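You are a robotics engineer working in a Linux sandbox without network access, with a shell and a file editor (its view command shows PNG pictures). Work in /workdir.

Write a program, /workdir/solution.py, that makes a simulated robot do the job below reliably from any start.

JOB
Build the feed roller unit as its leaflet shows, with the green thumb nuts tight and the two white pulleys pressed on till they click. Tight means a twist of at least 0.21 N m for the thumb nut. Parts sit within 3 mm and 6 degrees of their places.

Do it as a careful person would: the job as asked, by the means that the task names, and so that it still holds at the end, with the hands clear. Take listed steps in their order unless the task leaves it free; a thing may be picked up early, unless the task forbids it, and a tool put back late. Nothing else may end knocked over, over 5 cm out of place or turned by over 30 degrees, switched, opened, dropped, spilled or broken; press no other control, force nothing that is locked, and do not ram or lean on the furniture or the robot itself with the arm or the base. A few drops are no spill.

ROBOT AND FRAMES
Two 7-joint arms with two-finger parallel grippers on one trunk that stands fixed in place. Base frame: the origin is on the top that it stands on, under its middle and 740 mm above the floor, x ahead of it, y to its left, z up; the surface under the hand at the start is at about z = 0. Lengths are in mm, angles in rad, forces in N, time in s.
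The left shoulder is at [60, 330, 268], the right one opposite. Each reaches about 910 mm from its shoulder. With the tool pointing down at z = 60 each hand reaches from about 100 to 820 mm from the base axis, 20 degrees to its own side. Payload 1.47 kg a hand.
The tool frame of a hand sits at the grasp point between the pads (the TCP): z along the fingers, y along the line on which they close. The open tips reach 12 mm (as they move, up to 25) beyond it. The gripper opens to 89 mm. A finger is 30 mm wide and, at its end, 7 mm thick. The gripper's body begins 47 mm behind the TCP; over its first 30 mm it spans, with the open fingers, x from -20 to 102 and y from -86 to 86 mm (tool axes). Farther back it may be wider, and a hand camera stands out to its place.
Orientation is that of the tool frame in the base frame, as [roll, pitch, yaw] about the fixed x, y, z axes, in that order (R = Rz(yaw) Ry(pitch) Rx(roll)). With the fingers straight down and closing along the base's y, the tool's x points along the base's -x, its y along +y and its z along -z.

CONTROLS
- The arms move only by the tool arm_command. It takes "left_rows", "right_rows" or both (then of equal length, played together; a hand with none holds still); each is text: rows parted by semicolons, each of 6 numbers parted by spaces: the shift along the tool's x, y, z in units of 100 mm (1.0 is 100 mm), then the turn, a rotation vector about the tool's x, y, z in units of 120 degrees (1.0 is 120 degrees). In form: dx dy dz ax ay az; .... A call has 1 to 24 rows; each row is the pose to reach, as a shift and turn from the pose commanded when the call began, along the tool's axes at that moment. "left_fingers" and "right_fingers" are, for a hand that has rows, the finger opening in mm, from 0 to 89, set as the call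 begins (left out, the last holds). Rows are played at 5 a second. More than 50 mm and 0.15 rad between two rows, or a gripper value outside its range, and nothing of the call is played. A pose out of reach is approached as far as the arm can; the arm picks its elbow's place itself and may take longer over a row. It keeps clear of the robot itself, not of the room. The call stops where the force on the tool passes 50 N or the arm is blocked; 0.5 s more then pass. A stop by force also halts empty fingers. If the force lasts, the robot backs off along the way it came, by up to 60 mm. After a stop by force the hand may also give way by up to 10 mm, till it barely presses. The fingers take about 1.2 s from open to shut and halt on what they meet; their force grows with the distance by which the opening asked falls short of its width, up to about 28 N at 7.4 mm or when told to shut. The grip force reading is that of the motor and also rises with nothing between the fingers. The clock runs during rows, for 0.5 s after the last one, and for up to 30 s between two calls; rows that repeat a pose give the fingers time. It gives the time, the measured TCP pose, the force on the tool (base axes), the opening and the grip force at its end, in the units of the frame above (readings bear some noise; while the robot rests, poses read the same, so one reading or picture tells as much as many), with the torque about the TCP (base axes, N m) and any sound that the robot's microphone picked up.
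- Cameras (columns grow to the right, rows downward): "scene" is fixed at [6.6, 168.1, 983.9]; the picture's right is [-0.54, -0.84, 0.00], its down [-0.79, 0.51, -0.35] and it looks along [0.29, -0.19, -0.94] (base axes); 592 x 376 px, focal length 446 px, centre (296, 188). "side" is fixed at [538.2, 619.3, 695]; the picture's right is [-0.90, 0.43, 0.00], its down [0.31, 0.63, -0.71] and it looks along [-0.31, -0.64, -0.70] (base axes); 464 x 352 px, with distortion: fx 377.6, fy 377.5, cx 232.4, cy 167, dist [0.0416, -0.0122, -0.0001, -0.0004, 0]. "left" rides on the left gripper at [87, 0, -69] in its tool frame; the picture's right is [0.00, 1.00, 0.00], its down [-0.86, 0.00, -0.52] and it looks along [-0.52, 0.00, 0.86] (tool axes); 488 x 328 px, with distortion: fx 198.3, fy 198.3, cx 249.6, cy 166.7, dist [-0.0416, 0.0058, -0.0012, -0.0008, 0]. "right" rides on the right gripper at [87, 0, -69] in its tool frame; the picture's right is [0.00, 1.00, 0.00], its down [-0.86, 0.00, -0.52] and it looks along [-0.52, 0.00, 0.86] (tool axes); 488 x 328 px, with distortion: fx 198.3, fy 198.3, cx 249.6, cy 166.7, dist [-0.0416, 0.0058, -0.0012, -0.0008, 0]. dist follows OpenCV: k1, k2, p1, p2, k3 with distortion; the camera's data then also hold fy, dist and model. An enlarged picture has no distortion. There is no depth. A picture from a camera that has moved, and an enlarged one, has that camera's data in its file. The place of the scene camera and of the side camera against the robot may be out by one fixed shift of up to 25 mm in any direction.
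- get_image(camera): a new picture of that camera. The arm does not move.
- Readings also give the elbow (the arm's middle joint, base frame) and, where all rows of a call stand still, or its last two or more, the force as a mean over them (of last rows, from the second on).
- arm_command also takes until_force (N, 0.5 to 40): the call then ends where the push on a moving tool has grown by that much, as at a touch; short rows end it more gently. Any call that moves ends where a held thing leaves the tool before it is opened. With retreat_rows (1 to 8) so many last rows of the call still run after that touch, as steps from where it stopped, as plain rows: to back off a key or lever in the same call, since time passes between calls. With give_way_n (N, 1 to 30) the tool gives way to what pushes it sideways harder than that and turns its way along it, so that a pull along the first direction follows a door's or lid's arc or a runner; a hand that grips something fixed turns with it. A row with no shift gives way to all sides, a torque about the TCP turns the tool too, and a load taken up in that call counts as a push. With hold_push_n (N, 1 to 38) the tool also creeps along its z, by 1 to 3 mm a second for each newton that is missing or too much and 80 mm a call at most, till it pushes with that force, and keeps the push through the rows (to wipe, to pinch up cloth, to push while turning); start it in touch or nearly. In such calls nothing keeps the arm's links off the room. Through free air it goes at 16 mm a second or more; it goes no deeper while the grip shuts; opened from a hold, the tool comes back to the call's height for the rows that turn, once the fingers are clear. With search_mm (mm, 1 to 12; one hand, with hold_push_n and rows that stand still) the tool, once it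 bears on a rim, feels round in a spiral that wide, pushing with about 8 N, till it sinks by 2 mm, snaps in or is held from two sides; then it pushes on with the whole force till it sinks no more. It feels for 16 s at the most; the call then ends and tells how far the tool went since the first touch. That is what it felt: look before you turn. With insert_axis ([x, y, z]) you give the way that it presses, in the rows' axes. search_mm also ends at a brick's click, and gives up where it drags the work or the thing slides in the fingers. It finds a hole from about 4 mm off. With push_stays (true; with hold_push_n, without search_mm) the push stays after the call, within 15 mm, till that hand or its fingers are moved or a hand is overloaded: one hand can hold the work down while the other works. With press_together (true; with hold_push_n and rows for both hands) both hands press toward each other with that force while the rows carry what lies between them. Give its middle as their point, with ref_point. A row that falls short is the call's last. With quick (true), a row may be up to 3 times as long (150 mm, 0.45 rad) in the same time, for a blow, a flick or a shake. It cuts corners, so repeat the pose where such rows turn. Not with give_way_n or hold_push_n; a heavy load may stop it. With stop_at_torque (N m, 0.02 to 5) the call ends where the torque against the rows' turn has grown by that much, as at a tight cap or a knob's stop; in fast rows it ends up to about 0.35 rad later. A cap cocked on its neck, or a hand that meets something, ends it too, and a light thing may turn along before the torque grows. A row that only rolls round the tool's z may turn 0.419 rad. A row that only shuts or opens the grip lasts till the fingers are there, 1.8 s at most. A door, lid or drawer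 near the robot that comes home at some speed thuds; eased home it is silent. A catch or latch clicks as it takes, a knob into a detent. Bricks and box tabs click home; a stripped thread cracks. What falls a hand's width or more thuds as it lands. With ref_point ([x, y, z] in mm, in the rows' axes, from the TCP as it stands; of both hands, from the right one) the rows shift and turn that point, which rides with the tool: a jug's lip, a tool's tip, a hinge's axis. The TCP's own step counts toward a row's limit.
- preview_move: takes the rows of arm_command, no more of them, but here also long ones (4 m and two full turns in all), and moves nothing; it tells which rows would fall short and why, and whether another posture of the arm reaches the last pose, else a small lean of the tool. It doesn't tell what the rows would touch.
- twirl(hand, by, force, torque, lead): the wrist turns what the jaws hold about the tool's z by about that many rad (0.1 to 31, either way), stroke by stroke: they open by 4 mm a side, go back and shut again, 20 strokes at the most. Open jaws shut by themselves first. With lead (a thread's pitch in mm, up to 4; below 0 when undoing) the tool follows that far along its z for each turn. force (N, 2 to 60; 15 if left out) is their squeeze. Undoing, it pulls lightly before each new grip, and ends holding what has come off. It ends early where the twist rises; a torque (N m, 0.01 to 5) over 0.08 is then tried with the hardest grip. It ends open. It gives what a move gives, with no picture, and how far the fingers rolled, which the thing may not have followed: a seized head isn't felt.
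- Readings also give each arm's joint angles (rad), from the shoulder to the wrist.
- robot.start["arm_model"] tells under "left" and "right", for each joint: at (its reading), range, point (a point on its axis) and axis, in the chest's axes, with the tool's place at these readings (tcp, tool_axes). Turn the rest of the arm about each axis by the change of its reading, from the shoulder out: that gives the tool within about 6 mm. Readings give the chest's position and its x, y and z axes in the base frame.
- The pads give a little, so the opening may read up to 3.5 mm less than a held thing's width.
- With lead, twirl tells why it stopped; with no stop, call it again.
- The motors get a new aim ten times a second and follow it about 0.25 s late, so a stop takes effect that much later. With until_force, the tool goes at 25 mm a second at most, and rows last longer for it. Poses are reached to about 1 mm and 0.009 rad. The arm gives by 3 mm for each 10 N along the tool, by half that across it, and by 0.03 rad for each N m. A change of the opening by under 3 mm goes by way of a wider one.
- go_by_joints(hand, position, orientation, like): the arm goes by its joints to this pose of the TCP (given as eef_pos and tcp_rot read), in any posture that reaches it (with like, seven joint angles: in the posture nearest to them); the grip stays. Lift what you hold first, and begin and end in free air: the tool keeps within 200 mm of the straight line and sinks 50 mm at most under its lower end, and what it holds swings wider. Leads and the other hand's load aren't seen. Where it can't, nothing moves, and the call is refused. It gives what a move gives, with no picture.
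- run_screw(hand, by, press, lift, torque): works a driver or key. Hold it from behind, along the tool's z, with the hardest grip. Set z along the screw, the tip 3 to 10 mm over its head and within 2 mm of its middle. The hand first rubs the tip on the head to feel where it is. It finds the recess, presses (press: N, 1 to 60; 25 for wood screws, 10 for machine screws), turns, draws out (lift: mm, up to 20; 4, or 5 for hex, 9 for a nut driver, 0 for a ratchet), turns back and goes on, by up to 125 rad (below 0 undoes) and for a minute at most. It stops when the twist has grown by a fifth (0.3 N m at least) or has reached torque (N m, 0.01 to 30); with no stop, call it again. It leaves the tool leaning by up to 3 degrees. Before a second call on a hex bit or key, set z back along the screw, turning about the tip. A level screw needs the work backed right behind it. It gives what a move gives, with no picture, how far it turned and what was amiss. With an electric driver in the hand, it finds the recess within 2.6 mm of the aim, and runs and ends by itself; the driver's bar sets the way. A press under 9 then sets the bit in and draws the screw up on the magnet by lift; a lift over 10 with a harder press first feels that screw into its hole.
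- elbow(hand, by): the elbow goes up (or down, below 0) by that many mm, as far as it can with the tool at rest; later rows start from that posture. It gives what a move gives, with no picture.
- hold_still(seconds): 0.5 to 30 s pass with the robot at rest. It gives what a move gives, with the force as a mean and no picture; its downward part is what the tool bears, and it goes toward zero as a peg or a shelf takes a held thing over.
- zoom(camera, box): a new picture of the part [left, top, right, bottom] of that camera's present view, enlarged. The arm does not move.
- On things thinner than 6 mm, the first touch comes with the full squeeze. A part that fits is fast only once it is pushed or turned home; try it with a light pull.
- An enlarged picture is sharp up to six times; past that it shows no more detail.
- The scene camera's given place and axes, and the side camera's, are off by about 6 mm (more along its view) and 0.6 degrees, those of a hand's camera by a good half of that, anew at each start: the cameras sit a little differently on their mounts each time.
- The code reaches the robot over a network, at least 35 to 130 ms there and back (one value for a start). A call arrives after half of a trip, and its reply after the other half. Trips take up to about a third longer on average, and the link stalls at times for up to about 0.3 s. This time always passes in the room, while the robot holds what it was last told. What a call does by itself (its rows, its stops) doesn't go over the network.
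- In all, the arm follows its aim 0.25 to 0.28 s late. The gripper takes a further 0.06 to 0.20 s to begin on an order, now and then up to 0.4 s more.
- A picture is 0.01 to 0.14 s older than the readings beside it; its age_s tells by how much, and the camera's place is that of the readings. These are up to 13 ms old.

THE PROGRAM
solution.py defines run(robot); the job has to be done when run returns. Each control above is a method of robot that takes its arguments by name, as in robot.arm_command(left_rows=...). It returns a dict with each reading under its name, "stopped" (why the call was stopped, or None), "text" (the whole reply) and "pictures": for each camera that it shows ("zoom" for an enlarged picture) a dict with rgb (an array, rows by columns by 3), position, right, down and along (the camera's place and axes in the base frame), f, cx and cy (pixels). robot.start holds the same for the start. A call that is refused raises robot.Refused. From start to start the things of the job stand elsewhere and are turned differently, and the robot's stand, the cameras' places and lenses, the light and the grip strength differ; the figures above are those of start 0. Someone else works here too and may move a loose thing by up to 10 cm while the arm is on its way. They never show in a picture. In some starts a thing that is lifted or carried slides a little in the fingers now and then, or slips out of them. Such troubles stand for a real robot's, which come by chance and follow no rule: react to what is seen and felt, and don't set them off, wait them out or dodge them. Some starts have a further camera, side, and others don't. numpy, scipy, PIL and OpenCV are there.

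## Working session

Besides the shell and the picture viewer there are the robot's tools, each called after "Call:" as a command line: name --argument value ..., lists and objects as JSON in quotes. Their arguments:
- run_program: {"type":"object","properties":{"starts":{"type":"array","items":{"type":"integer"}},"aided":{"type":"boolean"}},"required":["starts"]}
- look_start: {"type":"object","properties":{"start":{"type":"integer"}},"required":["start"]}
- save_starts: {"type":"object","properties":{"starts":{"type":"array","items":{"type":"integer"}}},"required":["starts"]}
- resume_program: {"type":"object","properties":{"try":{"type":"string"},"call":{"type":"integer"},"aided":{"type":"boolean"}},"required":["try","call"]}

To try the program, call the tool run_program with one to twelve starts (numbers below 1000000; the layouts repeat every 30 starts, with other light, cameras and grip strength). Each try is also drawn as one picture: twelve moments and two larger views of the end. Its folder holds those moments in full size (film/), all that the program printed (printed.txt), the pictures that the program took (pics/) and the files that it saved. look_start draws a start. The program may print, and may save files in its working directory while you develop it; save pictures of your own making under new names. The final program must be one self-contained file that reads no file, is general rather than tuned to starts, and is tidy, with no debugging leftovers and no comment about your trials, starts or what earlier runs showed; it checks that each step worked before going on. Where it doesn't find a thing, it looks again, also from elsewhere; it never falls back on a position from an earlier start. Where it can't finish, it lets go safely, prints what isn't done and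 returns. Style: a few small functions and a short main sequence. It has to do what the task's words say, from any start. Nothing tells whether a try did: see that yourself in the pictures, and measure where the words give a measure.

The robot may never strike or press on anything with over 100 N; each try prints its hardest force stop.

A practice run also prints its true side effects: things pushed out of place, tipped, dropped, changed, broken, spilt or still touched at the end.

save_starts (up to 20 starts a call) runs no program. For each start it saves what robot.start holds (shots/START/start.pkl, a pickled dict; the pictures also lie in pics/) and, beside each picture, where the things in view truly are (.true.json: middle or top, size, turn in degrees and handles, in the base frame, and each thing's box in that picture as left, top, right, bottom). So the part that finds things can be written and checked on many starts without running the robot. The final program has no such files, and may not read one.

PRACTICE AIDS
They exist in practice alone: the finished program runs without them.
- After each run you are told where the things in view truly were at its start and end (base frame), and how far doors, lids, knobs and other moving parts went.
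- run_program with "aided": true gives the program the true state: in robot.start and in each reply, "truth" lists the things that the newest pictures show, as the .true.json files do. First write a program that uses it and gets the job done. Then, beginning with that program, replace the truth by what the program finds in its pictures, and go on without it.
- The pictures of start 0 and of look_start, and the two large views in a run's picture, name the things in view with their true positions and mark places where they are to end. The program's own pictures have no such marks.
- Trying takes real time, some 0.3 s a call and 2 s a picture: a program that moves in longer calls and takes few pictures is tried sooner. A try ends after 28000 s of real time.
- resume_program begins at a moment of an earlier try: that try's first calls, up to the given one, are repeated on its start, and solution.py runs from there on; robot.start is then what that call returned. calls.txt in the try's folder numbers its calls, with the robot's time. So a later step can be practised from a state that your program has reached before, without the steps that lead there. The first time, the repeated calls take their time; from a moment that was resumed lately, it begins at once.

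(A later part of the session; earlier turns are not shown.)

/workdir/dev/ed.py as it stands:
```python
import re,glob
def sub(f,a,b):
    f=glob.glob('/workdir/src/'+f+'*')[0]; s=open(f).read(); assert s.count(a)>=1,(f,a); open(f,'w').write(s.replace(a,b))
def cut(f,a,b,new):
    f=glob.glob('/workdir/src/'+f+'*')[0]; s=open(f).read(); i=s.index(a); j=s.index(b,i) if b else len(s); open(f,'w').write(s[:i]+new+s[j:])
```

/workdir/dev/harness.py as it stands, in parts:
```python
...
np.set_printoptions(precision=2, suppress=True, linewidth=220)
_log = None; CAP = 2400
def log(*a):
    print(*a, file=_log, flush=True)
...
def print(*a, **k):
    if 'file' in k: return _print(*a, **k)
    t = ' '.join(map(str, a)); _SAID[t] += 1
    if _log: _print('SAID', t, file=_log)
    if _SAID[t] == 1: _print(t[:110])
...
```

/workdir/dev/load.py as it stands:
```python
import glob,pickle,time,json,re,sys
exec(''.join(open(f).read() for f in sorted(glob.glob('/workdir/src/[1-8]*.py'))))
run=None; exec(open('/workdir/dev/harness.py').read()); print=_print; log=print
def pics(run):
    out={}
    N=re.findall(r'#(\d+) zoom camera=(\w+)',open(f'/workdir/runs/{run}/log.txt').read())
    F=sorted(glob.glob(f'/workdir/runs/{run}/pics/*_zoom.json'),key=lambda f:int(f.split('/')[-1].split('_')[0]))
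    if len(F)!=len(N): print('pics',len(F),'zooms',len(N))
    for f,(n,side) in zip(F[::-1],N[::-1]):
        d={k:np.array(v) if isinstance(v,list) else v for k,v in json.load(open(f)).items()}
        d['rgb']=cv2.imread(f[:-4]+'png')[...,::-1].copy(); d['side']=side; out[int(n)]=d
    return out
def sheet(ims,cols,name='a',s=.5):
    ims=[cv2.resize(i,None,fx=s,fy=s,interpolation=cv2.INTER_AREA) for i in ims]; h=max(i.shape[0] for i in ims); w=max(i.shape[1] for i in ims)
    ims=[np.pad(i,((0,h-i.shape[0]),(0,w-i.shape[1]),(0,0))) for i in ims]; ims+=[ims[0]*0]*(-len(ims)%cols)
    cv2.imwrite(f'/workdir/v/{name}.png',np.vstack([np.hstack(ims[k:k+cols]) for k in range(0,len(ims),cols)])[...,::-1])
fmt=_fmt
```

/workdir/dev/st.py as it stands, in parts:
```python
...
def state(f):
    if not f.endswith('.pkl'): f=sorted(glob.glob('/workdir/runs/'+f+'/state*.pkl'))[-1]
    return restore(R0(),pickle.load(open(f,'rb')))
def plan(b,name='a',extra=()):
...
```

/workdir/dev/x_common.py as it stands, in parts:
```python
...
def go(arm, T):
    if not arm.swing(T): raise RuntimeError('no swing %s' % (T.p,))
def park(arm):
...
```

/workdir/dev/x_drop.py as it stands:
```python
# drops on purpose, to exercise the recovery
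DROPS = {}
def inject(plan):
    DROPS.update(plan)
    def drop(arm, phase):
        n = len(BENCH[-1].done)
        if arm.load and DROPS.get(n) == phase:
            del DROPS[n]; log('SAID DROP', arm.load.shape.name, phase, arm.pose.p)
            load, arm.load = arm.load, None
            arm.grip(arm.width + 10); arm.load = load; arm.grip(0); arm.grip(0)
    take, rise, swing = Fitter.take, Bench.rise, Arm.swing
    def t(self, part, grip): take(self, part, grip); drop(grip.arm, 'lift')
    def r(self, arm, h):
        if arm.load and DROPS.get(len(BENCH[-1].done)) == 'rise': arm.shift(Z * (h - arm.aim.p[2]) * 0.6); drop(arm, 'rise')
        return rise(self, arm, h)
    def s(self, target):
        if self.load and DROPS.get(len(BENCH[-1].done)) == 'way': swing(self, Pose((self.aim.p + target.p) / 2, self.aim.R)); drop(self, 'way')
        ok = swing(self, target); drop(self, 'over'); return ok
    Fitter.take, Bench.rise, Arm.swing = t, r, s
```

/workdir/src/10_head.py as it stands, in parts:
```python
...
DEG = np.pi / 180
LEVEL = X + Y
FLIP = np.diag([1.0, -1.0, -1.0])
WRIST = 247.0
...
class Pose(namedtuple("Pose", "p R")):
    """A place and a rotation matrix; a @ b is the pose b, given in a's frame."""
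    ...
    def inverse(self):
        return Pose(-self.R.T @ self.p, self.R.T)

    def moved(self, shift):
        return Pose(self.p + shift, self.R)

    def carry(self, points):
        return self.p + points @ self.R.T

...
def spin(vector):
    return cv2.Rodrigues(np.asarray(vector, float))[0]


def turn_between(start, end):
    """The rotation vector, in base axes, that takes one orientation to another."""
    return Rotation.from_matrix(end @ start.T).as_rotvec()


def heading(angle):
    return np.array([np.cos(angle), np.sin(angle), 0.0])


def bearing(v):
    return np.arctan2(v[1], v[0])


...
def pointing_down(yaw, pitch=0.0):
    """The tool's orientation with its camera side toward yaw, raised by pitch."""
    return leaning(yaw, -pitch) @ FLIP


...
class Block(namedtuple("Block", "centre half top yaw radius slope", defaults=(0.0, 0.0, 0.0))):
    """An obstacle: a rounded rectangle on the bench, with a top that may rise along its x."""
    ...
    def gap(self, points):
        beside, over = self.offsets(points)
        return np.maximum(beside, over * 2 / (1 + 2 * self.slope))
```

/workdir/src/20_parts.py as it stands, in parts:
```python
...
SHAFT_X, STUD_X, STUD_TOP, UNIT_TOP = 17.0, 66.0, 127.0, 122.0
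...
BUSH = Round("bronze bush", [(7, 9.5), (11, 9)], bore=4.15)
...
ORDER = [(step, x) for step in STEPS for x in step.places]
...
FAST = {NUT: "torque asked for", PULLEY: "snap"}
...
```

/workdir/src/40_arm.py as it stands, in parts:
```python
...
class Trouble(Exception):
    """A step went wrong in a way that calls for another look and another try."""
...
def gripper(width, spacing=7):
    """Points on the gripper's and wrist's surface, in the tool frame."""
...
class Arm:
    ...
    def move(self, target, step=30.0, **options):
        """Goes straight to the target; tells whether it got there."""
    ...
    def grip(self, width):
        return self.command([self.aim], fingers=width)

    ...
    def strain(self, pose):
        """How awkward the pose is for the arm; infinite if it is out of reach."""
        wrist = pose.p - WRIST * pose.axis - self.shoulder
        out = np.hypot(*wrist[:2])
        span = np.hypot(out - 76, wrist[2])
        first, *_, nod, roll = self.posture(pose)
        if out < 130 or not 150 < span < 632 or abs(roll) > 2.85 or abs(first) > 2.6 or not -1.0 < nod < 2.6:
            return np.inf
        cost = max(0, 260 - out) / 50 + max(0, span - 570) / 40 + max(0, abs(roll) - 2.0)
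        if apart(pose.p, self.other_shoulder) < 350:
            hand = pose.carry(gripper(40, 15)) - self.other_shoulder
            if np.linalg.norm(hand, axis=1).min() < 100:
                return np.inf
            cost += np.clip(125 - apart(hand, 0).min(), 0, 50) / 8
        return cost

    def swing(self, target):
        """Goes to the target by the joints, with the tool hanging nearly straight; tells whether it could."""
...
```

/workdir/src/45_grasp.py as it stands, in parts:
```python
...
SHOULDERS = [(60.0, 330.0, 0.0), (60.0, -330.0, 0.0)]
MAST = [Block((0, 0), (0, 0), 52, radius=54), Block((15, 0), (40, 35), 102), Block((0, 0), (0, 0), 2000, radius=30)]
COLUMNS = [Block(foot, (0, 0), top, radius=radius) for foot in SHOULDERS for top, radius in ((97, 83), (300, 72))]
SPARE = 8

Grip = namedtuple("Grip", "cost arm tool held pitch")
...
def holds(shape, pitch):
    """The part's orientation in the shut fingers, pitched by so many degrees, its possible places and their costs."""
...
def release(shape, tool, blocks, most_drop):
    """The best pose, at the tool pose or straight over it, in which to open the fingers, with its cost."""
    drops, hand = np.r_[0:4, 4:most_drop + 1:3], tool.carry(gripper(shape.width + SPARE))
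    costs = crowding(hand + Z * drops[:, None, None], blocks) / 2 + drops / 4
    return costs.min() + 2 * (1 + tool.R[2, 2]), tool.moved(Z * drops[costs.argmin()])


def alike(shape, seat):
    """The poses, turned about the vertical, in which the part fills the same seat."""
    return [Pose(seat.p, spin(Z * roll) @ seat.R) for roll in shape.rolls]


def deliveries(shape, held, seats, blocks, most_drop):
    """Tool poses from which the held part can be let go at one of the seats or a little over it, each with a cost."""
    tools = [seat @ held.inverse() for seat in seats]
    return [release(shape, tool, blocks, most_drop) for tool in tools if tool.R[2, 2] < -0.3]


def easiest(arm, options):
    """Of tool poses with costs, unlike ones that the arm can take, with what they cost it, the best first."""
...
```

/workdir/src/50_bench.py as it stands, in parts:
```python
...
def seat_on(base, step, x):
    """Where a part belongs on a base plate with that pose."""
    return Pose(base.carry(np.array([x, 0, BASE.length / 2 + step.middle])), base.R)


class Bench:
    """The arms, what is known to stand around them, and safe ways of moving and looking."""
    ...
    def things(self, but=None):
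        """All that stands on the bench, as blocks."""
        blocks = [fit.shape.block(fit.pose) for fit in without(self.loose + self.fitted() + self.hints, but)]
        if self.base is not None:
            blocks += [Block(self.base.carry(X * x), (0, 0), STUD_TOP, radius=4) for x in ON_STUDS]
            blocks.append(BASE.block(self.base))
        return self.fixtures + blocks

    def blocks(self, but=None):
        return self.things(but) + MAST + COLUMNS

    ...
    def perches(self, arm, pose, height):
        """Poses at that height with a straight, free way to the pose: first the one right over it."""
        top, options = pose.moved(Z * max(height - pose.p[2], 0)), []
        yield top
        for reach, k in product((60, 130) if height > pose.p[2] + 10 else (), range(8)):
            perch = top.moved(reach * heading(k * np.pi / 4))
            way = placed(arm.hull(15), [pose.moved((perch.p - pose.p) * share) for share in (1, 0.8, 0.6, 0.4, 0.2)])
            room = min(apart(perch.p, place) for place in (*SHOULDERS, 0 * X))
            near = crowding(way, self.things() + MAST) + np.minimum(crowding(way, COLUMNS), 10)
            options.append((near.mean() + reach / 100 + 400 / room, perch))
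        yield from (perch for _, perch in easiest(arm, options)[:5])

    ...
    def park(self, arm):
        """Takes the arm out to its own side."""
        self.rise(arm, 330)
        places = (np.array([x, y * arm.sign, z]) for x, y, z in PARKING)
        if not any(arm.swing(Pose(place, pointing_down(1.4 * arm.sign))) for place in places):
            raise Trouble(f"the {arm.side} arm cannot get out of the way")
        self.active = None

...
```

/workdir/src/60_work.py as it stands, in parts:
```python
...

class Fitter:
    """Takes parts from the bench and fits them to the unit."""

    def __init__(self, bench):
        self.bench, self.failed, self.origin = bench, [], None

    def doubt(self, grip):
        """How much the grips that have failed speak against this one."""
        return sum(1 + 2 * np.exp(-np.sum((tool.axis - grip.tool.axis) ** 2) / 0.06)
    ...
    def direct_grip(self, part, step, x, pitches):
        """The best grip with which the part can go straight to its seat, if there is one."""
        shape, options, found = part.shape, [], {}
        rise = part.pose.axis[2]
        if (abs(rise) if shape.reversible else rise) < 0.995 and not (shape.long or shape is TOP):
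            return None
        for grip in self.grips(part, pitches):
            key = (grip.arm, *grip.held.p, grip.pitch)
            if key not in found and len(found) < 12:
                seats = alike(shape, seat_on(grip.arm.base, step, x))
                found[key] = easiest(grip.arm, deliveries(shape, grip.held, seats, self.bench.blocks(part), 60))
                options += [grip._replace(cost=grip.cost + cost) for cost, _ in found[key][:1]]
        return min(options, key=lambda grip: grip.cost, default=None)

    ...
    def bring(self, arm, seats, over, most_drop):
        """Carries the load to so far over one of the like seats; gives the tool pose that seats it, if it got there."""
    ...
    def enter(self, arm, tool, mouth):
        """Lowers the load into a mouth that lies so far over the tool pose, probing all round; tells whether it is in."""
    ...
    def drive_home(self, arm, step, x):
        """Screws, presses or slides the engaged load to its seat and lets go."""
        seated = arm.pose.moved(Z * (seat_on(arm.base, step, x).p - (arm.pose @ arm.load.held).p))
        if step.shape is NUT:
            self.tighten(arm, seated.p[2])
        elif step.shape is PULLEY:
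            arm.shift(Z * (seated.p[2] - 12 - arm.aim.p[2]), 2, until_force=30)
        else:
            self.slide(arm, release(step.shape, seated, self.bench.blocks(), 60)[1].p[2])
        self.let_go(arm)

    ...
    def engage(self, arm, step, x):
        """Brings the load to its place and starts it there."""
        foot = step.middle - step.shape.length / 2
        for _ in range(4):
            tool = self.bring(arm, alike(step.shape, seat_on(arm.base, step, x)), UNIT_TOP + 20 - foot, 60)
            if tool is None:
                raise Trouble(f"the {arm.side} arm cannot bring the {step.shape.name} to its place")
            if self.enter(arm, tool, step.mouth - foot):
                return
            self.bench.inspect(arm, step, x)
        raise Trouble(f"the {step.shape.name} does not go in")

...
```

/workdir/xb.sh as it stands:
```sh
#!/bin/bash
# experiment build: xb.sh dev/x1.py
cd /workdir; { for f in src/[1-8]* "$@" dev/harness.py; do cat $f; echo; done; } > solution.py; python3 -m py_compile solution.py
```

```bash
cd /workdir/dev; cat > t_a.py <<'EOF'
from st import *
b=state('/workdir/runs/023_start17/state0256.pkl')
for f in b.loose: print(fmt(f))
for k in b.fixtures: print(np.round(k.centre,0),np.round(k.half,0),round(k.top),round(k.yaw,2),k.radius,k.slope)
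arm=b.arms[0]; held=Pose(np.array([0,0,27.]),FLIP)
step,x=ORDER[1]
for seat in alike(BUSH,seat_on(arm.base,step,x)):
    tool=seat@held.inverse(); c,t=release(BUSH,tool,b.blocks(),60)
    hand=tool.carry(gripper(30))
    gaps=[(round(float(k.gap(hand).min()),1),np.round(k.centre[:2]).tolist()) for k in b.blocks()]
    print(round(bearing(tool.R[:,0])/DEG), '%.1f'%c, round(t.p[2]-tool.p[2]), '%.1f'%arm.strain(t), sorted(gaps)[:3])
plan(b)
EOF
python3 t_a.py
```

```text
shaft [382.7 552.   75. ] t0/-120 s0.69
pillar [382.8 664.1  51.8] t0/-149 s0.81
shaft [362.6 279.6  74.6] t0/-173 s0.64
pillar [365.2 167.6  51.7] t0/-177 s0.90
roller [404.3 106.4  10.5] t0/-44 s0.84
pulley [427.4 273.6   7. ] t0/53 s0.90
bush [440.6 344.    9.7] t0/-157 s0.90
plate [382.8 409.9   4.6] t0/48 s0.66
roller [336.3 341.   10.6] t0/137 s0.79
nut [178.6 418.6   6.8] t0/43 s0.75
bush [113.5 525.4   9.2] t0/-152 s0.84
roller [118.9 580.7  10.7] t0/117 s0.63
roller [180.2 746.   10.9] t0/76 s0.81
pulley [387.1 616.9  15.2] t0/-23 s0.66
sleeve [ 72.1 432.9  13.9] t0/-179 s0.87
bush [213.2 115.    9.5] t0/-29 s0.75
nut [107.6  84.5   8.5] t0/112 s0.74
sleeve [431.4 421.2  15.4] t0/38 s0.84
[575. 324.   0.] [ 95 216] 0 0.0 0.0 1.45
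[ 583. -158.    0.] [ 95 217] 0 0.0 0.0 1.45
[292. 608.   4.] [112.  75.   4.] 8 0.0 0.0 0.0
[274. 222.   4.] [112.  75.   4.] 8 0.03 0.0 0.0
[310.  38.   8.] [42. 42.  8.] 15 0.0 0.0 0.0
[310.  38.   8.] [31 31] 55 0.0 0.0 0.0
[383. 552.  75.] [0 0] 25 0.0 12 0.0
[363. 280.  75.] [0 0] 25 0.0 12 0.0
90 6.2 22 inf [(-3.7, [263.0, 476.0]), (-2.0, [263.0, 344.0]), (3.7, [263.0, 410.0])]
102 6.2 22 inf [(-2.5, [263.0, 476.0]), (-1.0, [263.0, 344.0]), (3.7, [263.0, 410.0])]
114 3.1 7 inf [(-1.9, [263.0, 344.0]), (3.7, [263.0, 410.0]), (5.1, [263.0, 427.0])]
126 3.3 10 inf [(1.6, [263.0, 427.0]), (2.8, [263.0, 344.0]), (3.7, [263.0, 410.0])]
138 3.4 10 inf [(-2.6, [263.0, 427.0]), (3.7, [263.0, 410.0]), (9.0, [263.0, 344.0])]
150 11.2 40 inf [(-3.3, [263.0, 427.0]), (1.4, [263.0, 344.0]), (3.7, [263.0, 410.0])]
162 17.3 58 1.5 [(-2.1, [263.0, 344.0]), (-0.6, [263.0, 427.0]), (3.7, [263.0, 410.0])]
174 17.3 58 1.7 [(-2.0, [263.0, 344.0]), (0.8, [263.0, 427.0]), (3.7, [263.0, 410.0])]
-174 17.3 58 inf [(-2.0, [263.0, 344.0]), (0.8, [263.0, 427.0]), (3.7, [263.0, 410.0])]
-162 17.3 58 inf [(-2.1, [263.0, 344.0]), (-0.6, [263.0, 427.0]), (3.7, [263.0, 410.0])]
-150 11.2 40 inf [(-3.3, [263.0, 427.0]), (-0.8, [263.0, 344.0]), (3.7, [263.0, 410.0])]
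-138 11.0 43 1.7 [(-2.6, [263.0, 427.0]), (-1.3, [263.0, 344.0]), (3.7, [263.0, 410.0])]
-126 4.1 10 inf [(1.6, [263.0, 427.0]), (3.7, [263.0, 410.0]), (4.1, [263.0, 344.0])]
-114 2.0 2 inf [(3.7, [263.0, 410.0]), (5.1, [263.0, 427.0]), (5.5, [263.0, 344.0])]
-102 1.5 2 inf [(3.7, [263.0, 410.0]), (5.5, [263.0, 344.0]), (8.9, [263.0, 427.0])]
-90 1.3 2 inf [(3.7, [263.0, 410.0]), (5.5, [263.0, 344.0]), (13.2, [263.0, 427.0])]
-78 1.5 2 inf [(3.7, [263.0, 410.0]), (5.5, [263.0, 344.0]), (8.9, [263.0, 427.0])]
-66 2.0 2 inf [(3.7, [263.0, 410.0]), (5.1, [263.0, 427.0]), (5.5, [263.0, 344.0])]
-54 4.1 10 inf [(1.6, [263.0, 427.0]), (3.7, [263.0, 410.0]), (4.1, [263.0, 344.0])]
-42 11.0 43 1.0 [(-2.6, [263.0, 427.0]), (-1.3, [263.0, 344.0]), (3.7, [263.0, 410.0])]
-30 11.2 40 inf [(-3.3, [263.0, 427.0]), (-0.8, [263.0, 344.0]), (3.7, [263.0, 410.0])]
-18 17.3 58 1.0 [(-2.1, [263.0, 344.0]), (-0.6, [263.0, 427.0]), (3.7, [263.0, 410.0])]
-6 17.3 58 1.0 [(-2.0, [263.0, 344.0]), (0.8, [263.0, 427.0]), (3.7, [263.0, 410.0])]
6 17.3 58 1.0 [(-2.0, [263.0, 344.0]), (0.8, [263.0, 427.0]), (3.7, [263.0, 410.0])]
18 17.3 58 1.0 [(-2.1, [263.0, 344.0]), (-0.6, [263.0, 427.0]), (3.7, [263.0, 410.0])]
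30 11.2 40 inf [(-3.3, [263.0, 427.0]), (1.4, [263.0, 344.0]), (3.7, [263.0, 410.0])]
42 3.4 10 inf [(-2.6, [263.0, 427.0]), (3.7, [263.0, 410.0]), (9.0, [263.0, 344.0])]
54 3.3 10 inf [(1.6, [263.0, 427.0]), (2.8, [263.0, 344.0]), (3.7, [263.0, 410.0])]
66 3.1 7 inf [(-1.9, [263.0, 344.0]), (3.7, [263.0, 410.0]), (5.1, [263.0, 427.0])]
78 6.2 22 inf [(-2.5, [263.0, 476.0]), (-1.0, [263.0, 344.0]), (3.7, [263.0, 410.0])]
```

```bash
cd /workdir/dev; python3 - <<'EOF'
import pickle
s=pickle.load(open('/workdir/shots/0/start.pkl','rb'))
m=s['arm_model']['left']
for k,v in m.items(): print(k, v if k!='joints' else [ (j['range']) for j in v])
EOF
ls ../runs | grep 022; ls ../runs/022*; ls -t *.py | head -20
```

```text
at [1.05418, -0.3372, -0.36442, 2.01044, -0.11921, 1.44862, -2.41798]
range [[-3.05433, 3.05433], [-2.02458, 2.05949], [-3.05433, 3.05433], [-0.05236, 3.15905], [-3.05433, 3.05433], [-1.65806, 3.10669], [-3.05433, 3.05433]]
point [[60.0, 330.0, 0.0], [60.0, 330.0, 0.0], [12.1, 414.3, 276.5], [51.2, 383.3, 292.8], [319.2, 159.0, 327.4], [319.2, 159.0, 327.4], [376.2, 108.8, 230.4]]
axis [[0.0, 0.0, -1.0], [0.8695, 0.494, 0.0], [0.1635, -0.2877, -0.9437], [0.6462, 0.754, -0.118], [-0.7441, 0.6568, 0.1218], [0.6618, 0.7497, 0.0001], [0.0, -0.0001, 1.0]]
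slides [False, False, False, False, False, False, False]
tcp [376.2, 108.8, 80.6]
tool_axes [[-1.0, -0.0004, 0.0], [-0.0004, 1.0, 0.0001], [0.0, 0.0001, -1.0]]
022_start11
calls.txt
film
film.png
log.txt
map.pkl
pics
printed.txt
solution.py
t_a.py
t_y.py
t_x.py
st.py
harness.py
x_d1.py
x_drop.py
t_plan.py
x_map.py
x_on.py
t_ly.py
load.py
exam.py
stats.py
ed.py
_state.py
t_id.py
t_id2.py
t_pl.py
t_sight.py
```

```bash
cd /workdir/dev; cat x_map.py; cat ../runs/022_start11/printed.txt | head -30; python3 - <<'EOF'
import pickle
m=pickle.load(open('/workdir/runs/022_start11/map.pkl','rb'))
print(type(m),len(m)); 
for x in list(m.items() if isinstance(m,dict) else m)[:3]: print(x)
EOF
```

```text
def experiment(robot):
    import re
    bench = Bench(robot); bench.fixtures = []
    L, R = bench.arms
    for arm in bench.arms: bench.park(arm); arm.grip(38)
    out = []
    def line(arm, centre, th, z, Rm, tag):
        poses = [Pose(centre * LEVEL + r * heading(th * DEG) + Z * z, Rm) for r in np.arange(250, 40, -9.0)]
        rows = [np.r_[st.p / 100, turn_between(np.eye(3), st.R) / (120 * DEG)] for st in (arm.aim.inverse() @ p for p in poses)]
        r = robot._r.preview_move(**{arm.side + '_rows': '; '.join(' '.join('%.4f' % v for v in row) for row in rows)})
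        out.append((tag, th, z, Rm, r.get(arm.side + ' hand would fall short', '')))
    for tag, arm, centre, ths in (('own', L, L.shoulder, (-110, -60, -20, 25, 70, 110)), ('other', R, L.shoulder, (-90, -65, -40, -15)), ('mast', R, 0 * X, (-40, 0, 40))):
        if tag == 'other': bench.park(L)
        for th in ths:
            for pitch, roll in ((40, 0), (0, 0), (0, 90)) if tag != 'own' else ((40, 0),):
                Rm = pointing_down(th * DEG, -pitch * DEG) @ spin(Z * roll * DEG)
                start = Pose(centre * LEVEL + 250 * heading(th * DEG) + Z * 250, Rm)
                arm.move(arm.aim.moved(Z * (300 - arm.aim.p[2])))
                if not arm.swing(start): continue
                for z in (35, 55, 75, 95, 115, 135, 165, 200, 250):
                    line(arm, centre, th, z, Rm, (tag, pitch, roll))
    _pk.dump(out, open('map.pkl', 'wb'))
run = experiment
done 0 calls 85 clock 188.4 real 197 cpu 2
<class 'list'> 234
(('own', 40, 0), -60, 35, array([[ 0.38302222, -0.8660254 , -0.3213938 ],
       [-0.66341395, -0.5       ,  0.5566704 ],
       [-0.64278761,  0.        , -0.76604444]]), "row 19, 20, 21, 22, 23, 24 (row 19: the arm would meet the robot's body; short by 10.0 mm and 0.0 rad; no clear posture reaches the last pose from here)")
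(('own', 40, 0), -60, 55, array([[ 0.38302222, -0.8660254 , -0.3213938 ],
       [-0.66341395, -0.5       ,  0.5566704 ],
       [-0.64278761,  0.        , -0.76604444]]), "row 18, 19, 20, 21, 22, 23, 24 (row 18: the arm would meet the robot's body; short by 6.0 mm and 0.0 rad; no clear posture reaches the last pose from here)")
(('own', 40, 0), -60, 75, array([[ 0.38302222, -0.8660254 , -0.3213938 ],
       [-0.66341395, -0.5       ,  0.5566704 ],
       [-0.64278761,  0.        , -0.76604444]]), "row 18, 19, 20, 21, 22, 23, 24 (row 18: the arm would meet the robot's body; short by 6.0 mm and 0.0 rad; no clear posture reaches the last pose from here)")
```

```bash
cd /workdir; cat > dev/x_map2.py <<'EOF'
def experiment(robot):
    bench = Bench(robot); bench.fixtures = []
    L, R = bench.arms
    for arm in bench.arms: bench.park(arm); arm.grip(38)
    arm = L
    for th in (15, -60):
        for yaw, pitch in ((0, 0), (-90, 0), (90, 0), (150, 0), (0, 15), (0, -15), (0, 40)):
            Rm = pointing_down(th * DEG, pitch * DEG) @ spin(Z * yaw * DEG)
            start = Pose(arm.shoulder * LEVEL + (260 + 4 * pitch * (pitch > 0)) * heading(th * DEG) + Z * 260, Rm)
            arm.move(arm.aim.moved(Z * (300 - arm.aim.p[2])))
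            if not arm.swing(start): log('no swing', th, yaw, pitch); continue
            for z in (25, 45, 80, 130, 200):
                radii = np.arange(260 + 4 * pitch * (pitch > 0), 40, -7.0)[:24]
                poses = [Pose(arm.shoulder * LEVEL + r * heading(th * DEG) + Z * z, Rm) for r in radii]
                rows = [np.r_[st.p / 100, turn_between(np.eye(3), st.R) / (120 * DEG)] for st in (arm.aim.inverse() @ p for p in poses)]
                r = robot._r.preview_move(**{arm.side + '_rows': '; '.join(' '.join('%.4f' % v for v in row) for row in rows)})
                t = r.get(arm.side + ' hand would fall short', '')
                import re
                m = re.match(r'row (\d+)', t)
                k = int(m.group(1)) - 1 if m else 23
                w = poses[k].p - WRIST * poses[k].axis - arm.shoulder; out = np.hypot(*w[:2])
                log('MAP th', th, 'yaw', yaw, 'pitch', pitch, 'z', z, 'fails at', radii[k] if m else None, 'out %.0f span %.0f' % (out, np.hypot(out - 76, w[2])), t[t.find('('):][:150])
run = experiment
EOF
sed -i 's/CAP = 2400/CAP = 4000/' dev/harness.py; ./xb.sh dev/x_map2.py
```

```text
(no output)
```

Call:
run_program --starts '[11]'

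```text
start 11: the program ran to its end; ended at 75 s after 106 calls; force stops 0; side effects: none; picture: runs/024_start11/film.png
truly, at the start (base frame, mm): bronze bush middle [301.0, 378.0, 17.0], turned 103.0 degrees; roller shaft middle [381.0, 252.0, 75.0], turned 90.0 degrees; feed roller middle [150.0, 368.0, 11.0], turned -65.0 degrees; feed roller middle [406.0, 126.0, 11.0], turned -88.0 degrees; short sleeve middle [435.0, 215.0, 15.0], turned -177.0 degrees; long pillar middle [381.0, 364.0, 52.0], turned 90.0 degrees; bronze bush middle [443.0, 305.0, 9.0], turned -96.0 degrees; bronze bush middle [338.0, -177.0, 17.0], turned -45.0 degrees; roller shaft middle [405.0, -49.0, 75.0], turned 86.0 degrees; feed roller middle [107.0, 247.0, 11.0], turned 15.0 degrees; feed roller middle [150.0, 58.0, 11.0], turned -96.0 degrees; short sleeve middle [312.0, -99.0, 23.0], turned -90.0 degrees; long pillar middle [398.0, -161.0, 52.0], turned 86.0 degrees; bronze bush middle [127.0, 131.0, 9.0], turned -163.0 degrees; top plate middle [355.0, 111.0, 5.0], turned -90.0 degrees; thumb nut middle [229.0, 453.0, 8.0], turned -163.0 degrees
truly, at the end (base frame, mm): bronze bush middle [301.0, 378.0, 17.0], turned 103.0 degrees; roller shaft middle [381.0, 252.0, 75.0], turned 90.0 degrees; feed roller middle [150.0, 368.0, 11.0], turned -65.0 degrees; feed roller middle [406.0, 126.0, 11.0], turned -88.0 degrees; short sleeve middle [435.0, 215.0, 15.0], turned -177.0 degrees; long pillar middle [381.0, 364.0, 52.0], turned 90.0 degrees; bronze bush middle [443.0, 305.0, 9.0], turned -96.0 degrees; bronze bush middle [338.0, -177.0, 17.0], turned -45.0 degrees; roller shaft middle [405.0, -49.0, 75.0], turned 86.0 degrees; feed roller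 middle [107.0, 247.0, 11.0], turned 15.0 degrees; feed roller middle [150.0, 58.0, 11.0], turned -96.0 degrees; short sleeve middle [312.0, -99.0, 23.0], turned -90.0 degrees; long pillar middle [398.0, -161.0, 52.0], turned 86.0 degrees; bronze bush middle [127.0, 131.0, 9.0], turned -163.0 degrees; top plate middle [355.0, 111.0, 5.0], turned -90.0 degrees; thumb nut middle [229.0, 453.0, 8.0], turned -163.0 degrees
done 0 calls 36 clock 74.5 real 73 cpu 1
```

```bash
cd /workdir; grep -E "MAP|no swing|Error" runs/024_start11/log.txt | cut -c5-190 | head -40
```

```text
th 15 yaw 0 pitch 0 z 25 fails at 176.0 out 176 span 100 (row 13: the arm would meet the robot's body; short by 5.0 mm and 0.0 rad; no clear posture reaches the last pose from here; it d
th 15 yaw 0 pitch 0 z 45 fails at 169.0 out 169 span 96 (row 14: joint 4 at its end (1 is at the shoulder); short by 4.0 mm and 0.0 rad; no clear posture reaches the last pose from here)
th 15 yaw 0 pitch 0 z 80 fails at 148.0 out 148 span 93 (row 17: joint 2, 4 at its end (1 is at the shoulder); short by 5.0 mm and 0.0 rad; no clear posture reaches the last pose from he
th 15 yaw 0 pitch 0 z 130 fails at 120.0 out 120 span 118 (row 21: the arm would meet the robot's body; short by 10.0 mm and 0.0 rad; no clear posture reaches the last pose from here; it
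th 15 yaw 0 pitch 0 z 200 fails at 120.0 out 120 span 184 (row 21: the arm would meet the robot's body; short by 6.0 mm and 0.0 rad; no clear posture reaches the last pose from here; it 
th 15 yaw -90 pitch 0 z 25 fails at 176.0 out 176 span 100 (row 13: the arm would meet the robot's body; short by 5.0 mm and 0.0 rad; no clear posture reaches the last pose from here)
th 15 yaw -90 pitch 0 z 45 fails at 169.0 out 169 span 96 (row 14: joint 4 at its end (1 is at the shoulder); short by 4.0 mm and 0.0 rad; no clear posture reaches the last pose from her
th 15 yaw -90 pitch 0 z 80 fails at 148.0 out 148 span 93 (row 17: joint 2, 4 at its end (1 is at the shoulder); short by 5.0 mm and 0.0 rad; no clear posture reaches the last pose from 
th 15 yaw -90 pitch 0 z 130 fails at 127.0 out 127 span 120 (row 20: the arm would meet the robot's body; short by 10.0 mm and 0.0 rad; no clear posture reaches the last pose from here)
th 15 yaw -90 pitch 0 z 200 fails at 127.0 out 127 span 186 (row 20: the arm would meet the robot's body; short by 9.0 mm and 0.0 rad; no clear posture reaches the last pose from here)
th 15 yaw 90 pitch 0 z 25 fails at 176.0 out 176 span 100 (row 13: the arm would meet the robot's body; short by 5.0 mm and 0.0 rad; no clear posture reaches the last pose from here)
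th 15 yaw 90 pitch 0 z 45 fails at 169.0 out 169 span 96 (row 14: joint 4 at its end (1 is at the shoulder); short by 4.0 mm and 0.0 rad; no clear posture reaches the last pose from here
th 15 yaw 90 pitch 0 z 80 fails at 148.0 out 148 span 93 (row 17: joint 2, 4 at its end (1 is at the shoulder); short by 5.0 mm and 0.0 rad; no clear posture reaches the last pose from h
th 15 yaw 90 pitch 0 z 130 fails at 127.0 out 127 span 120 (row 20: the arm would meet the robot's body; short by 7.0 mm and 0.0 rad; no clear posture reaches the last pose from here)
th 15 yaw 90 pitch 0 z 200 fails at 127.0 out 127 span 186 (row 20: the arm would meet the robot's body; short by 9.0 mm and 0.0 rad; no clear posture reaches the last pose from here)
th 15 yaw 150 pitch 0 z 25 fails at 176.0 out 176 span 100 (row 13: the arm would meet the robot's body; short by 8.0 mm and 0.0 rad; no clear posture reaches the last pose from here)
th 15 yaw 150 pitch 0 z 45 fails at 169.0 out 169 span 96 (row 14: joint 4 at its end (1 is at the shoulder); short by 4.0 mm and 0.0 rad; no clear posture reaches the last pose from her
th 15 yaw 150 pitch 0 z 80 fails at 148.0 out 148 span 93 (row 17: joint 2, 4 at its end (1 is at the shoulder); short by 6.0 mm and 0.0 rad; no clear posture reaches the last pose from 
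th 15 yaw 150 pitch 0 z 130 fails at 141.0 out 141 span 127 (row 18: the arm would meet the robot's body; short by 6.0 mm and 0.0 rad; no clear posture reaches the last pose from here)
th 15 yaw 150 pitch 0 z 200 fails at 141.0 out 141 span 190 (row 18: the arm would meet the robot's body; short by 6.0 mm and 0.0 rad; no clear posture reaches the last pose from here; i
th 15 yaw 0 pitch 15 z 25 fails at 222.0 out 158 span 82 (row 15: joint 4 at its end (1 is at the shoulder); short by 6.0 mm and 0.0 rad; no clear posture reaches the last pose from here
th 15 yaw 0 pitch 15 z 45 fails at 236.0 out 172 span 97 (row 13: the arm would meet the robot's body; short by 8.0 mm and 0.0 rad; no clear posture reaches the last pose from here; it d
th 15 yaw 0 pitch 15 z 80 fails at 222.0 out 158 span 96 (row 15: joint 4 at its end (1 is at the shoulder); short by 9.0 mm and 0.0 rad; no clear posture reaches the last pose from here
th 15 yaw 0 pitch 15 z 130 fails at 187.0 out 123 span 111 (row 20: joint 2, 4 at its end (1 is at the shoulder); short by 9.0 mm and 0.0 rad; another posture of the arm reaches the last
th 15 yaw 0 pitch 15 z 200 fails at None out 95 span 172 
th 15 yaw 0 pitch -15 z 25 fails at 106.0 out 170 span 94 (row 23: the arm would meet the robot's body; short by 8.0 mm and 0.0 rad; no clear posture reaches the last pose from here; it 
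th 15 yaw 0 pitch -15 z 45 fails at 99.0 out 163 span 88 (row 24: the arm would meet the robot's body; short by 8.0 mm and 0.0 rad; no clear posture reaches the last pose from here)
th 15 yaw 0 pitch -15 z 80 fails at 99.0 out 163 span 101 (row 24: the arm would meet the robot's body; short by 5.0 mm and 0.0 rad; no clear posture reaches the last pose from here)
th 15 yaw 0 pitch -15 z 130 fails at None out 163 span 133 
th 15 yaw 0 pitch -15 z 200 fails at None out 163 span 191 
th 15 yaw 0 pitch 40 z 25 fails at 259.0 out 100 span 59 (row 24: the arm would meet the robot's body; short by 7.0 mm and 0.0 rad; no clear posture reaches the last pose from here; it d
th 15 yaw 0 pitch 40 z 45 fails at 266.0 out 107 span 46 (row 23: the arm would meet the robot's body; short by 8.0 mm and 0.0 rad; no clear posture reaches the last pose from here; it d
th 15 yaw 0 pitch 40 z 80 fails at 273.0 out 114 span 38 (row 22: the arm would meet the robot's body; short by 7.0 mm and 0.0 rad; no clear posture reaches the last pose from here; it d
th 15 yaw 0 pitch 40 z 130 fails at None out 100 span 57 
th 15 yaw 0 pitch 40 z 200 fails at 280.0 out 121 span 129 (row 21: joint 2, 4 at its end (1 is at the shoulder); short by 4.0 mm and 0.0 rad; another posture of the arm reaches the last
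th -60 yaw 0 pitch 0 z 25 fails at 176.0 out 176 span 100 (row 13: the arm would meet the robot's body; short by 7.0 mm and 0.0 rad; no clear posture reaches the last pose from here; it 
th -60 yaw 0 pitch 0 z 45 fails at 169.0 out 169 span 96 (row 14: joint 4 at its end (1 is at the shoulder); short by 4.0 mm and 0.0 rad; no clear posture reaches the last pose from here
th -60 yaw 0 pitch 0 z 80 fails at 148.0 out 148 span 93 (row 17: joint 2, 4 at its end (1 is at the shoulder); short by 6.0 mm and 0.0 rad; no clear posture reaches the last pose from h
th -60 yaw 0 pitch 0 z 130 fails at 120.0 out 120 span 118 (row 21: the arm would meet the robot's body; short by 11.0 mm and 0.0 rad; no clear posture reaches the last pose from here; i
th -60 yaw 0 pitch 0 z 200 fails at 120.0 out 120 span 184 (row 21: the arm would meet the robot's body; short by 4.0 mm and 0.0 rad; no clear posture reaches the last pose from here; it
```

```bash
cd /workdir/runs; for d in 017* 018* 019* 020* 021*; do s=$(grep -h "^SAID.*slipped" $d/log.txt 2>/dev/null | sed 's/SAID the //; s/ slipped.*//' | tr '\n' ','); echo "$d $(grep -h '^done' $d/printed.txt | cut -c1-60) :: $s"; done
```

```text
017_start0  :: 
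017_start2  :: 
018_start0  :: 
018_start2  :: 
018_start22  :: 
018_start24  :: 
018_start3  :: 
018_start9  :: 
019_start13  :: 
020_start0 done 19 calls 821 clock 1790.3 real 2393 cpu 246 :: long pillar,thumb nut,
020_start1 done 8 calls 1274 clock 2957.8 real 3904 cpu 1004 :: 
020_start11 done 3 calls 749 clock 2379.3 real 4500 cpu 1715 :: 
020_start13 done 16 calls 961 clock 2126.3 real 2987 cpu 471 :: 
020_start21 done 19 calls 971 clock 2200.1 real 3185 cpu 474 :: feed roller,long pillar,long pillar,
020_start25 done 9 calls 795 clock 1702.5 real 2566 cpu 552 :: 
020_start3 done 16 calls 1027 clock 2446.3 real 3638 cpu 705 :: 
020_start5 done 3 calls 669 clock 2171.8 real 4505 cpu 1830 :: 
020_start8 done 16 calls 1049 clock 2191.9 real 2755 cpu 324 :: bronze bush,bronze bush,bronze bush,bronze bush,
020_start9 done 16 calls 1113 clock 2477.2 real 3413 cpu 542 :: 
021_start1 done 19 calls 824 clock 1839.7 real 2682 cpu 263 :: 
021_start11 done 8 calls 539 clock 1133.1 real 1872 cpu 298 :: 
021_start12 done 12 calls 598 clock 1156.6 real 1827 cpu 240 :: 
021_start13 done 14 calls 1231 clock 2622.1 real 4000 cpu 789 :: bronze bush,thumb nut,thumb nut,
021_start14 done 14 calls 751 clock 1857.4 real 2838 cpu 304 :: long pillar,thumb nut,
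021_start25 done 8 calls 482 clock 897.4 real 1553 cpu 201 :: 
021_start3 done 19 calls 898 clock 2102.5 real 3675 cpu 623 :: 
021_start4 done 19 calls 781 clock 1668.2 real 2615 cpu 259 :: 
021_start5 done 19 calls 865 clock 1831.4 real 3071 cpu 348 :: 
021_start6 done 19 calls 839 clock 1820.5 real 2704 cpu 272 :: 
021_start8 done 19 calls 1052 clock 2462.3 real 3837 cpu 685 :: bronze bush,bronze bush,
021_start9 done 19 calls 988 clock 2086.9 real 3247 cpu 423 :: 
```

```bash
cd /workdir; PYTHONPATH=dev python3 - <<'EOF'
from ed import *
sub('40','not 150 < span < 632','not 116 < span < 632')
sub('40','cost = max(0, 260 - out) / 50 + max(0, span - 570) / 40 + max(0, abs(roll) - 2.0)',
         'cost = max(0, 260 - out) / 50 + max(0, (150 - span) / 15, (span - 570) / 40) + max(0, abs(roll) - 2.0)')
sub('45','''MAST = [Block((0, 0), (0, 0), 52, radius=54), Block((15, 0), (40, 35), 102), Block((0, 0), (0, 0), 2000, radius=30)]
''','''MAST = [Block((0, 0), (0, 0), 52, radius=54), Block((15, 0), (40, 35), 102), Block((0, 0), (0, 0), 2000, radius=30)]
BOUNDS = MAST + [Block((1000, 0), (400, 2000), 450)]
''')
sub('50','self.things(but) + MAST + COLUMNS','self.things(but) + BOUNDS + COLUMNS')
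sub('50','self.things() + MAST)','self.things() + BOUNDS)')
sub('45','''    drops, hand = np.r_[0:4, 4:most_drop + 1:3], tool.carry(gripper(shape.width + SPARE))
''','''    drops, hand = DROPS[DROPS <= most_drop], tool.carry(gripper(shape.width + SPARE))
''')
sub('45','SPARE = 8\n','SPARE, DROPS = 8, np.r_[0:4, 4:61:3]\n')
sub('60','''class Fitter:''','''def entry(step):
    """How far over its seat a part first engages."""
    return step.mouth - step.middle + step.shape.length / 2


def leeway(step):
    """How far over its seat a part may be let go and still get home."""
    return 0 if step.shape in FAST else entry(step) - 7


class Fitter:''')
sub('60','self.bench.blocks(part), 60))','self.bench.blocks(part), leeway(step)))')
sub('60','self.bench.blocks(), 60)[1].p[2])','self.bench.blocks(), leeway(step))[1].p[2])')
cut('60','        foot = step.middle - step.shape.length / 2\n','            if tool is None:\n                raise Trouble(f"the {arm.side} arm cannot bring','''        over = entry(step) + UNIT_TOP + 20 - step.mouth
        for _ in range(4):
            tool = self.bring(arm, alike(step.shape, seat_on(arm.base, step, x)), over, leeway(step))
''')
sub('60','self.enter(arm, tool, step.mouth - foot)','self.enter(arm, tool, entry(step))')
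EOF
sed -i 's/\bDROPS\b/_DROPS/g' dev/x_drop.py
cat > dev/t_reach.py <<'EOF'
from st import *
b=state('021_start1'); b.loose=[]; b.fixtures=[]
for bx in (212,262):
  for by in range(-300,521,20):
    b.base=Pose(np.array([bx,by,7.]),spin(Z*np.pi/2)); out=[]
    for n,(step,x) in enumerate(ORDER):
        b.done=ORDER[:n]; R,pl,c=holds(step.shape,0); held=Pose(pl[c.argmin()],R)
        ways=deliveries(step.shape,held,alike(step.shape,seat_on(b.base,step,x)),b.blocks(),leeway(step))
        cs=[min([w[0] for w in easiest(a,ways)],default=np.inf) for a in b.arms]
        out.append('%s'%('--' if min(cs)==np.inf else 'LR'[int(np.argmin(cs))]+str(int(min(min(cs),9)))))
    print(bx,by,' '.join(out))
EOF
cd dev; python3 t_reach.py | awk 'NR%2==1 || /--/'; grep -h "base plate \[" ../runs/02[013]*/log.txt | awk '{print $3,$4,$5}' | tr -d '[' | awk '{printf "%d %d\n", ($1+5)/10, $2/20}' | sort -n | uniq | awk '{printf "(%d,%d) ",$1*10,$2*20}'
```

```text
212 -300 -- -- R4 -- -- -- R9 R9 R4 R4 R2 R4 R3 R1 R2 R3 R4 R2 R3
212 -280 -- -- R3 -- R9 -- R9 R9 R3 R4 R2 R6 R3 R1 R2 R3 R3 R2 R2
212 -260 -- -- R3 R4 R9 -- R5 R9 R2 R4 L1 R6 R2 L0 R2 R2 R3 R2 R2
212 -240 L5 -- R2 R3 R9 R9 R4 R5 R2 R3 L0 R6 R1 L0 R2 R2 R3 R2 R2
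212 -220 L3 L9 R1 R2 R9 R9 L3 R5 R1 R2 L0 R4 R1 L0 R2 R2 R2 R1 R2
212 -180 L1 L2 L0 R1 L9 L9 L2 L3 L0 R1 L0 R3 R1 L0 R1 L1 R2 L0 R1
212 -140 L1 L1 L0 L0 R9 L9 R1 L2 L0 L0 L0 R1 L0 L0 R1 L1 L1 L0 L1
212 -100 R1 L1 L0 L0 R9 L9 R1 L1 L0 L0 L0 L0 L0 L0 L0 L1 L1 L0 L0
212 -60 R1 L1 L0 L0 R9 L9 R1 L1 L0 L0 L0 L0 L0 L0 L0 L1 L1 L0 L0
212 -20 R1 L1 L0 L0 R9 L9 R1 L1 L0 L0 L0 L0 L0 L0 L0 L1 L1 L0 L0
212 20 R1 L1 L0 L0 R9 L9 R1 L1 L0 L0 L0 L0 L0 L0 L0 L1 L1 L0 L0
212 60 R1 L1 L0 L0 R9 L9 R1 L1 L0 L0 R0 L0 L0 R0 L0 L1 L1 L0 L0
212 100 R1 L1 L0 L0 R9 L9 R1 L1 L0 L0 R0 L0 L0 R0 L0 L1 L1 L0 L0
212 140 R1 L1 R0 R0 R9 L9 R1 L1 R0 R0 L1 L0 R0 L1 L0 R1 R1 R0 R0
212 180 R1 L1 R0 R0 R9 R9 R2 R2 L1 R0 L3 L0 L1 L1 L0 L2 R1 L1 R1
212 220 R5 R3 L2 L1 L9 L9 L5 L3 L2 L1 L4 R0 L1 L2 R0 L2 L2 L2 L1
212 240 -- R5 L3 L2 L9 L9 L5 L4 L3 L2 L6 R0 L1 L2 R0 L2 L2 L2 L2
212 260 -- -- L4 L3 -- L9 L9 L5 L3 L3 L6 R1 L2 L2 R0 L3 L2 L2 L2
212 280 -- -- -- L3 -- L9 L9 L9 L4 L3 L6 L2 L3 L2 L1 L3 L3 L2 L2
212 300 -- -- -- L4 -- -- L9 L9 L4 L4 L4 L2 L3 L2 L1 L3 L3 L2 L2
212 320 -- -- -- -- -- -- L9 L9 L4 L4 L4 L3 L3 L2 L1 L3 L3 L2 L2
212 340 -- -- -- -- -- -- L9 L9 L4 L4 L3 L4 L3 L1 L2 L3 L4 L2 L3
212 360 -- -- L4 -- -- -- L9 L9 L4 L4 L2 L4 L3 L1 L2 L3 L4 L2 L3
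212 380 -- -- L3 -- L9 -- L9 L9 L3 L4 L2 L6 L3 L1 L2 L3 L3 L2 L2
212 400 -- -- L3 L4 L9 -- L5 L9 L2 L4 L1 L6 L2 L1 L2 L2 L3 L2 L2
212 420 -- -- L2 L3 L9 L9 L4 L5 L2 L3 L1 L6 L1 L0 L2 L2 L3 L2 L2
212 440 L4 -- L1 L2 L9 L9 L3 L5 L1 L2 L0 L4 L1 L0 L2 L2 L2 L1 L2
212 460 L2 -- L0 L2 L9 L9 L2 L4 L1 L2 L0 L4 L1 L0 L2 L2 L2 L1 L2
212 500 L1 L3 L0 L0 L9 L9 L2 L3 L0 L1 L0 L2 L0 L0 L1 L1 L2 L0 L1
262 -300 L3 R3 R1 R1 R9 R9 R2 R3 R1 R1 L0 R1 R1 L0 R1 R2 R2 R1 R1
262 -260 L1 R3 L0 R1 L9 R9 L2 R2 L0 R1 L0 R1 R1 L0 R1 L1 R2 L0 R1
262 -220 L1 L1 L0 L0 L9 L9 L2 L2 L0 L0 L0 R1 L0 L0 R1 L1 L1 L0 L0
262 -180 R1 L1 L0 L0 R9 L9 R1 L1 L0 L0 L0 L0 L0 L0 L0 L1 L1 L0 L0
262 -140 R1 L1 L0 L0 R9 L9 R1 L1 L0 L0 L0 L0 L0 L0 L0 L1 L1 L0 L0
262 -100 R1 L1 L0 L0 R9 L9 R1 L1 L0 L0 L0 L0 L0 L0 L0 L1 L1 L0 L0
262 -60 R1 L1 L0 L0 R9 L9 R1 L1 L0 L0 L0 L0 L0 L0 L0 L1 L1 L0 L0
262 -20 R1 L1 L0 L0 R9 L9 R1 L1 L0 L0 L0 L0 L0 L0 L0 L1 L1 L0 L0
262 20 R1 L1 L0 L0 R9 L9 R1 L1 L0 L0 L0 L0 L0 L0 L0 L1 L1 L0 L0
262 60 R1 L1 L0 L0 R9 L9 R1 L1 L0 L0 L0 L0 L0 L0 L0 L1 L1 L0 L0
262 100 R1 L1 L0 L0 R9 L9 R1 L1 L0 L0 L0 L0 L0 L0 L0 L1 L1 L0 L0
262 140 R1 L1 L0 L0 R9 L9 R1 L1 L0 L0 R0 L0 L0 R0 L0 L1 L1 L0 L0
262 180 R1 L1 R0 L0 R9 L9 R1 L1 R0 L0 R0 L0 R0 R0 L0 R1 L1 R0 L0
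262 220 R1 L1 R0 R0 R9 R9 R1 R2 R0 R0 L1 L0 R0 L1 L0 R1 R1 R0 R0
262 260 R2 R2 L1 R0 L9 R9 L2 R2 L1 R0 L1 R0 L1 L1 R0 L2 R1 L1 R1
262 300 L3 L3 L1 L1 L9 L9 L3 L2 L1 L1 L1 R0 L1 L1 R0 L2 L2 L1 L1
262 340 L3 L3 L1 L1 L9 L9 L3 L3 L1 L1 L1 L1 L1 L1 L1 L2 L2 L1 L1
262 380 L2 L3 L0 L1 L9 L9 L2 L3 L1 L1 L0 L1 L1 L0 L1 L2 L2 L1 L1
262 420 L1 L2 L0 L0 L9 L9 L2 L2 L0 L1 L0 L1 L0 L0 L1 L1 L2 L1 L1
262 460 L1 L1 L0 L0 L9 L9 L2 L2 L0 L0 L0 L1 L0 L0 L1 L1 L1 L0 L1
262 500 L1 L1 L0 L0 L9 L9 L1 L2 L0 L0 L0 L1 L0 L0 L0 L1 L1 L0 L0
(210,-20) (210,-40) (210,100) (210,140) (210,160) (260,-20) (260,-280) (260,-40) (260,-80) (260,-180) (260,0) (260,400) (260,500) (260,100) 
```

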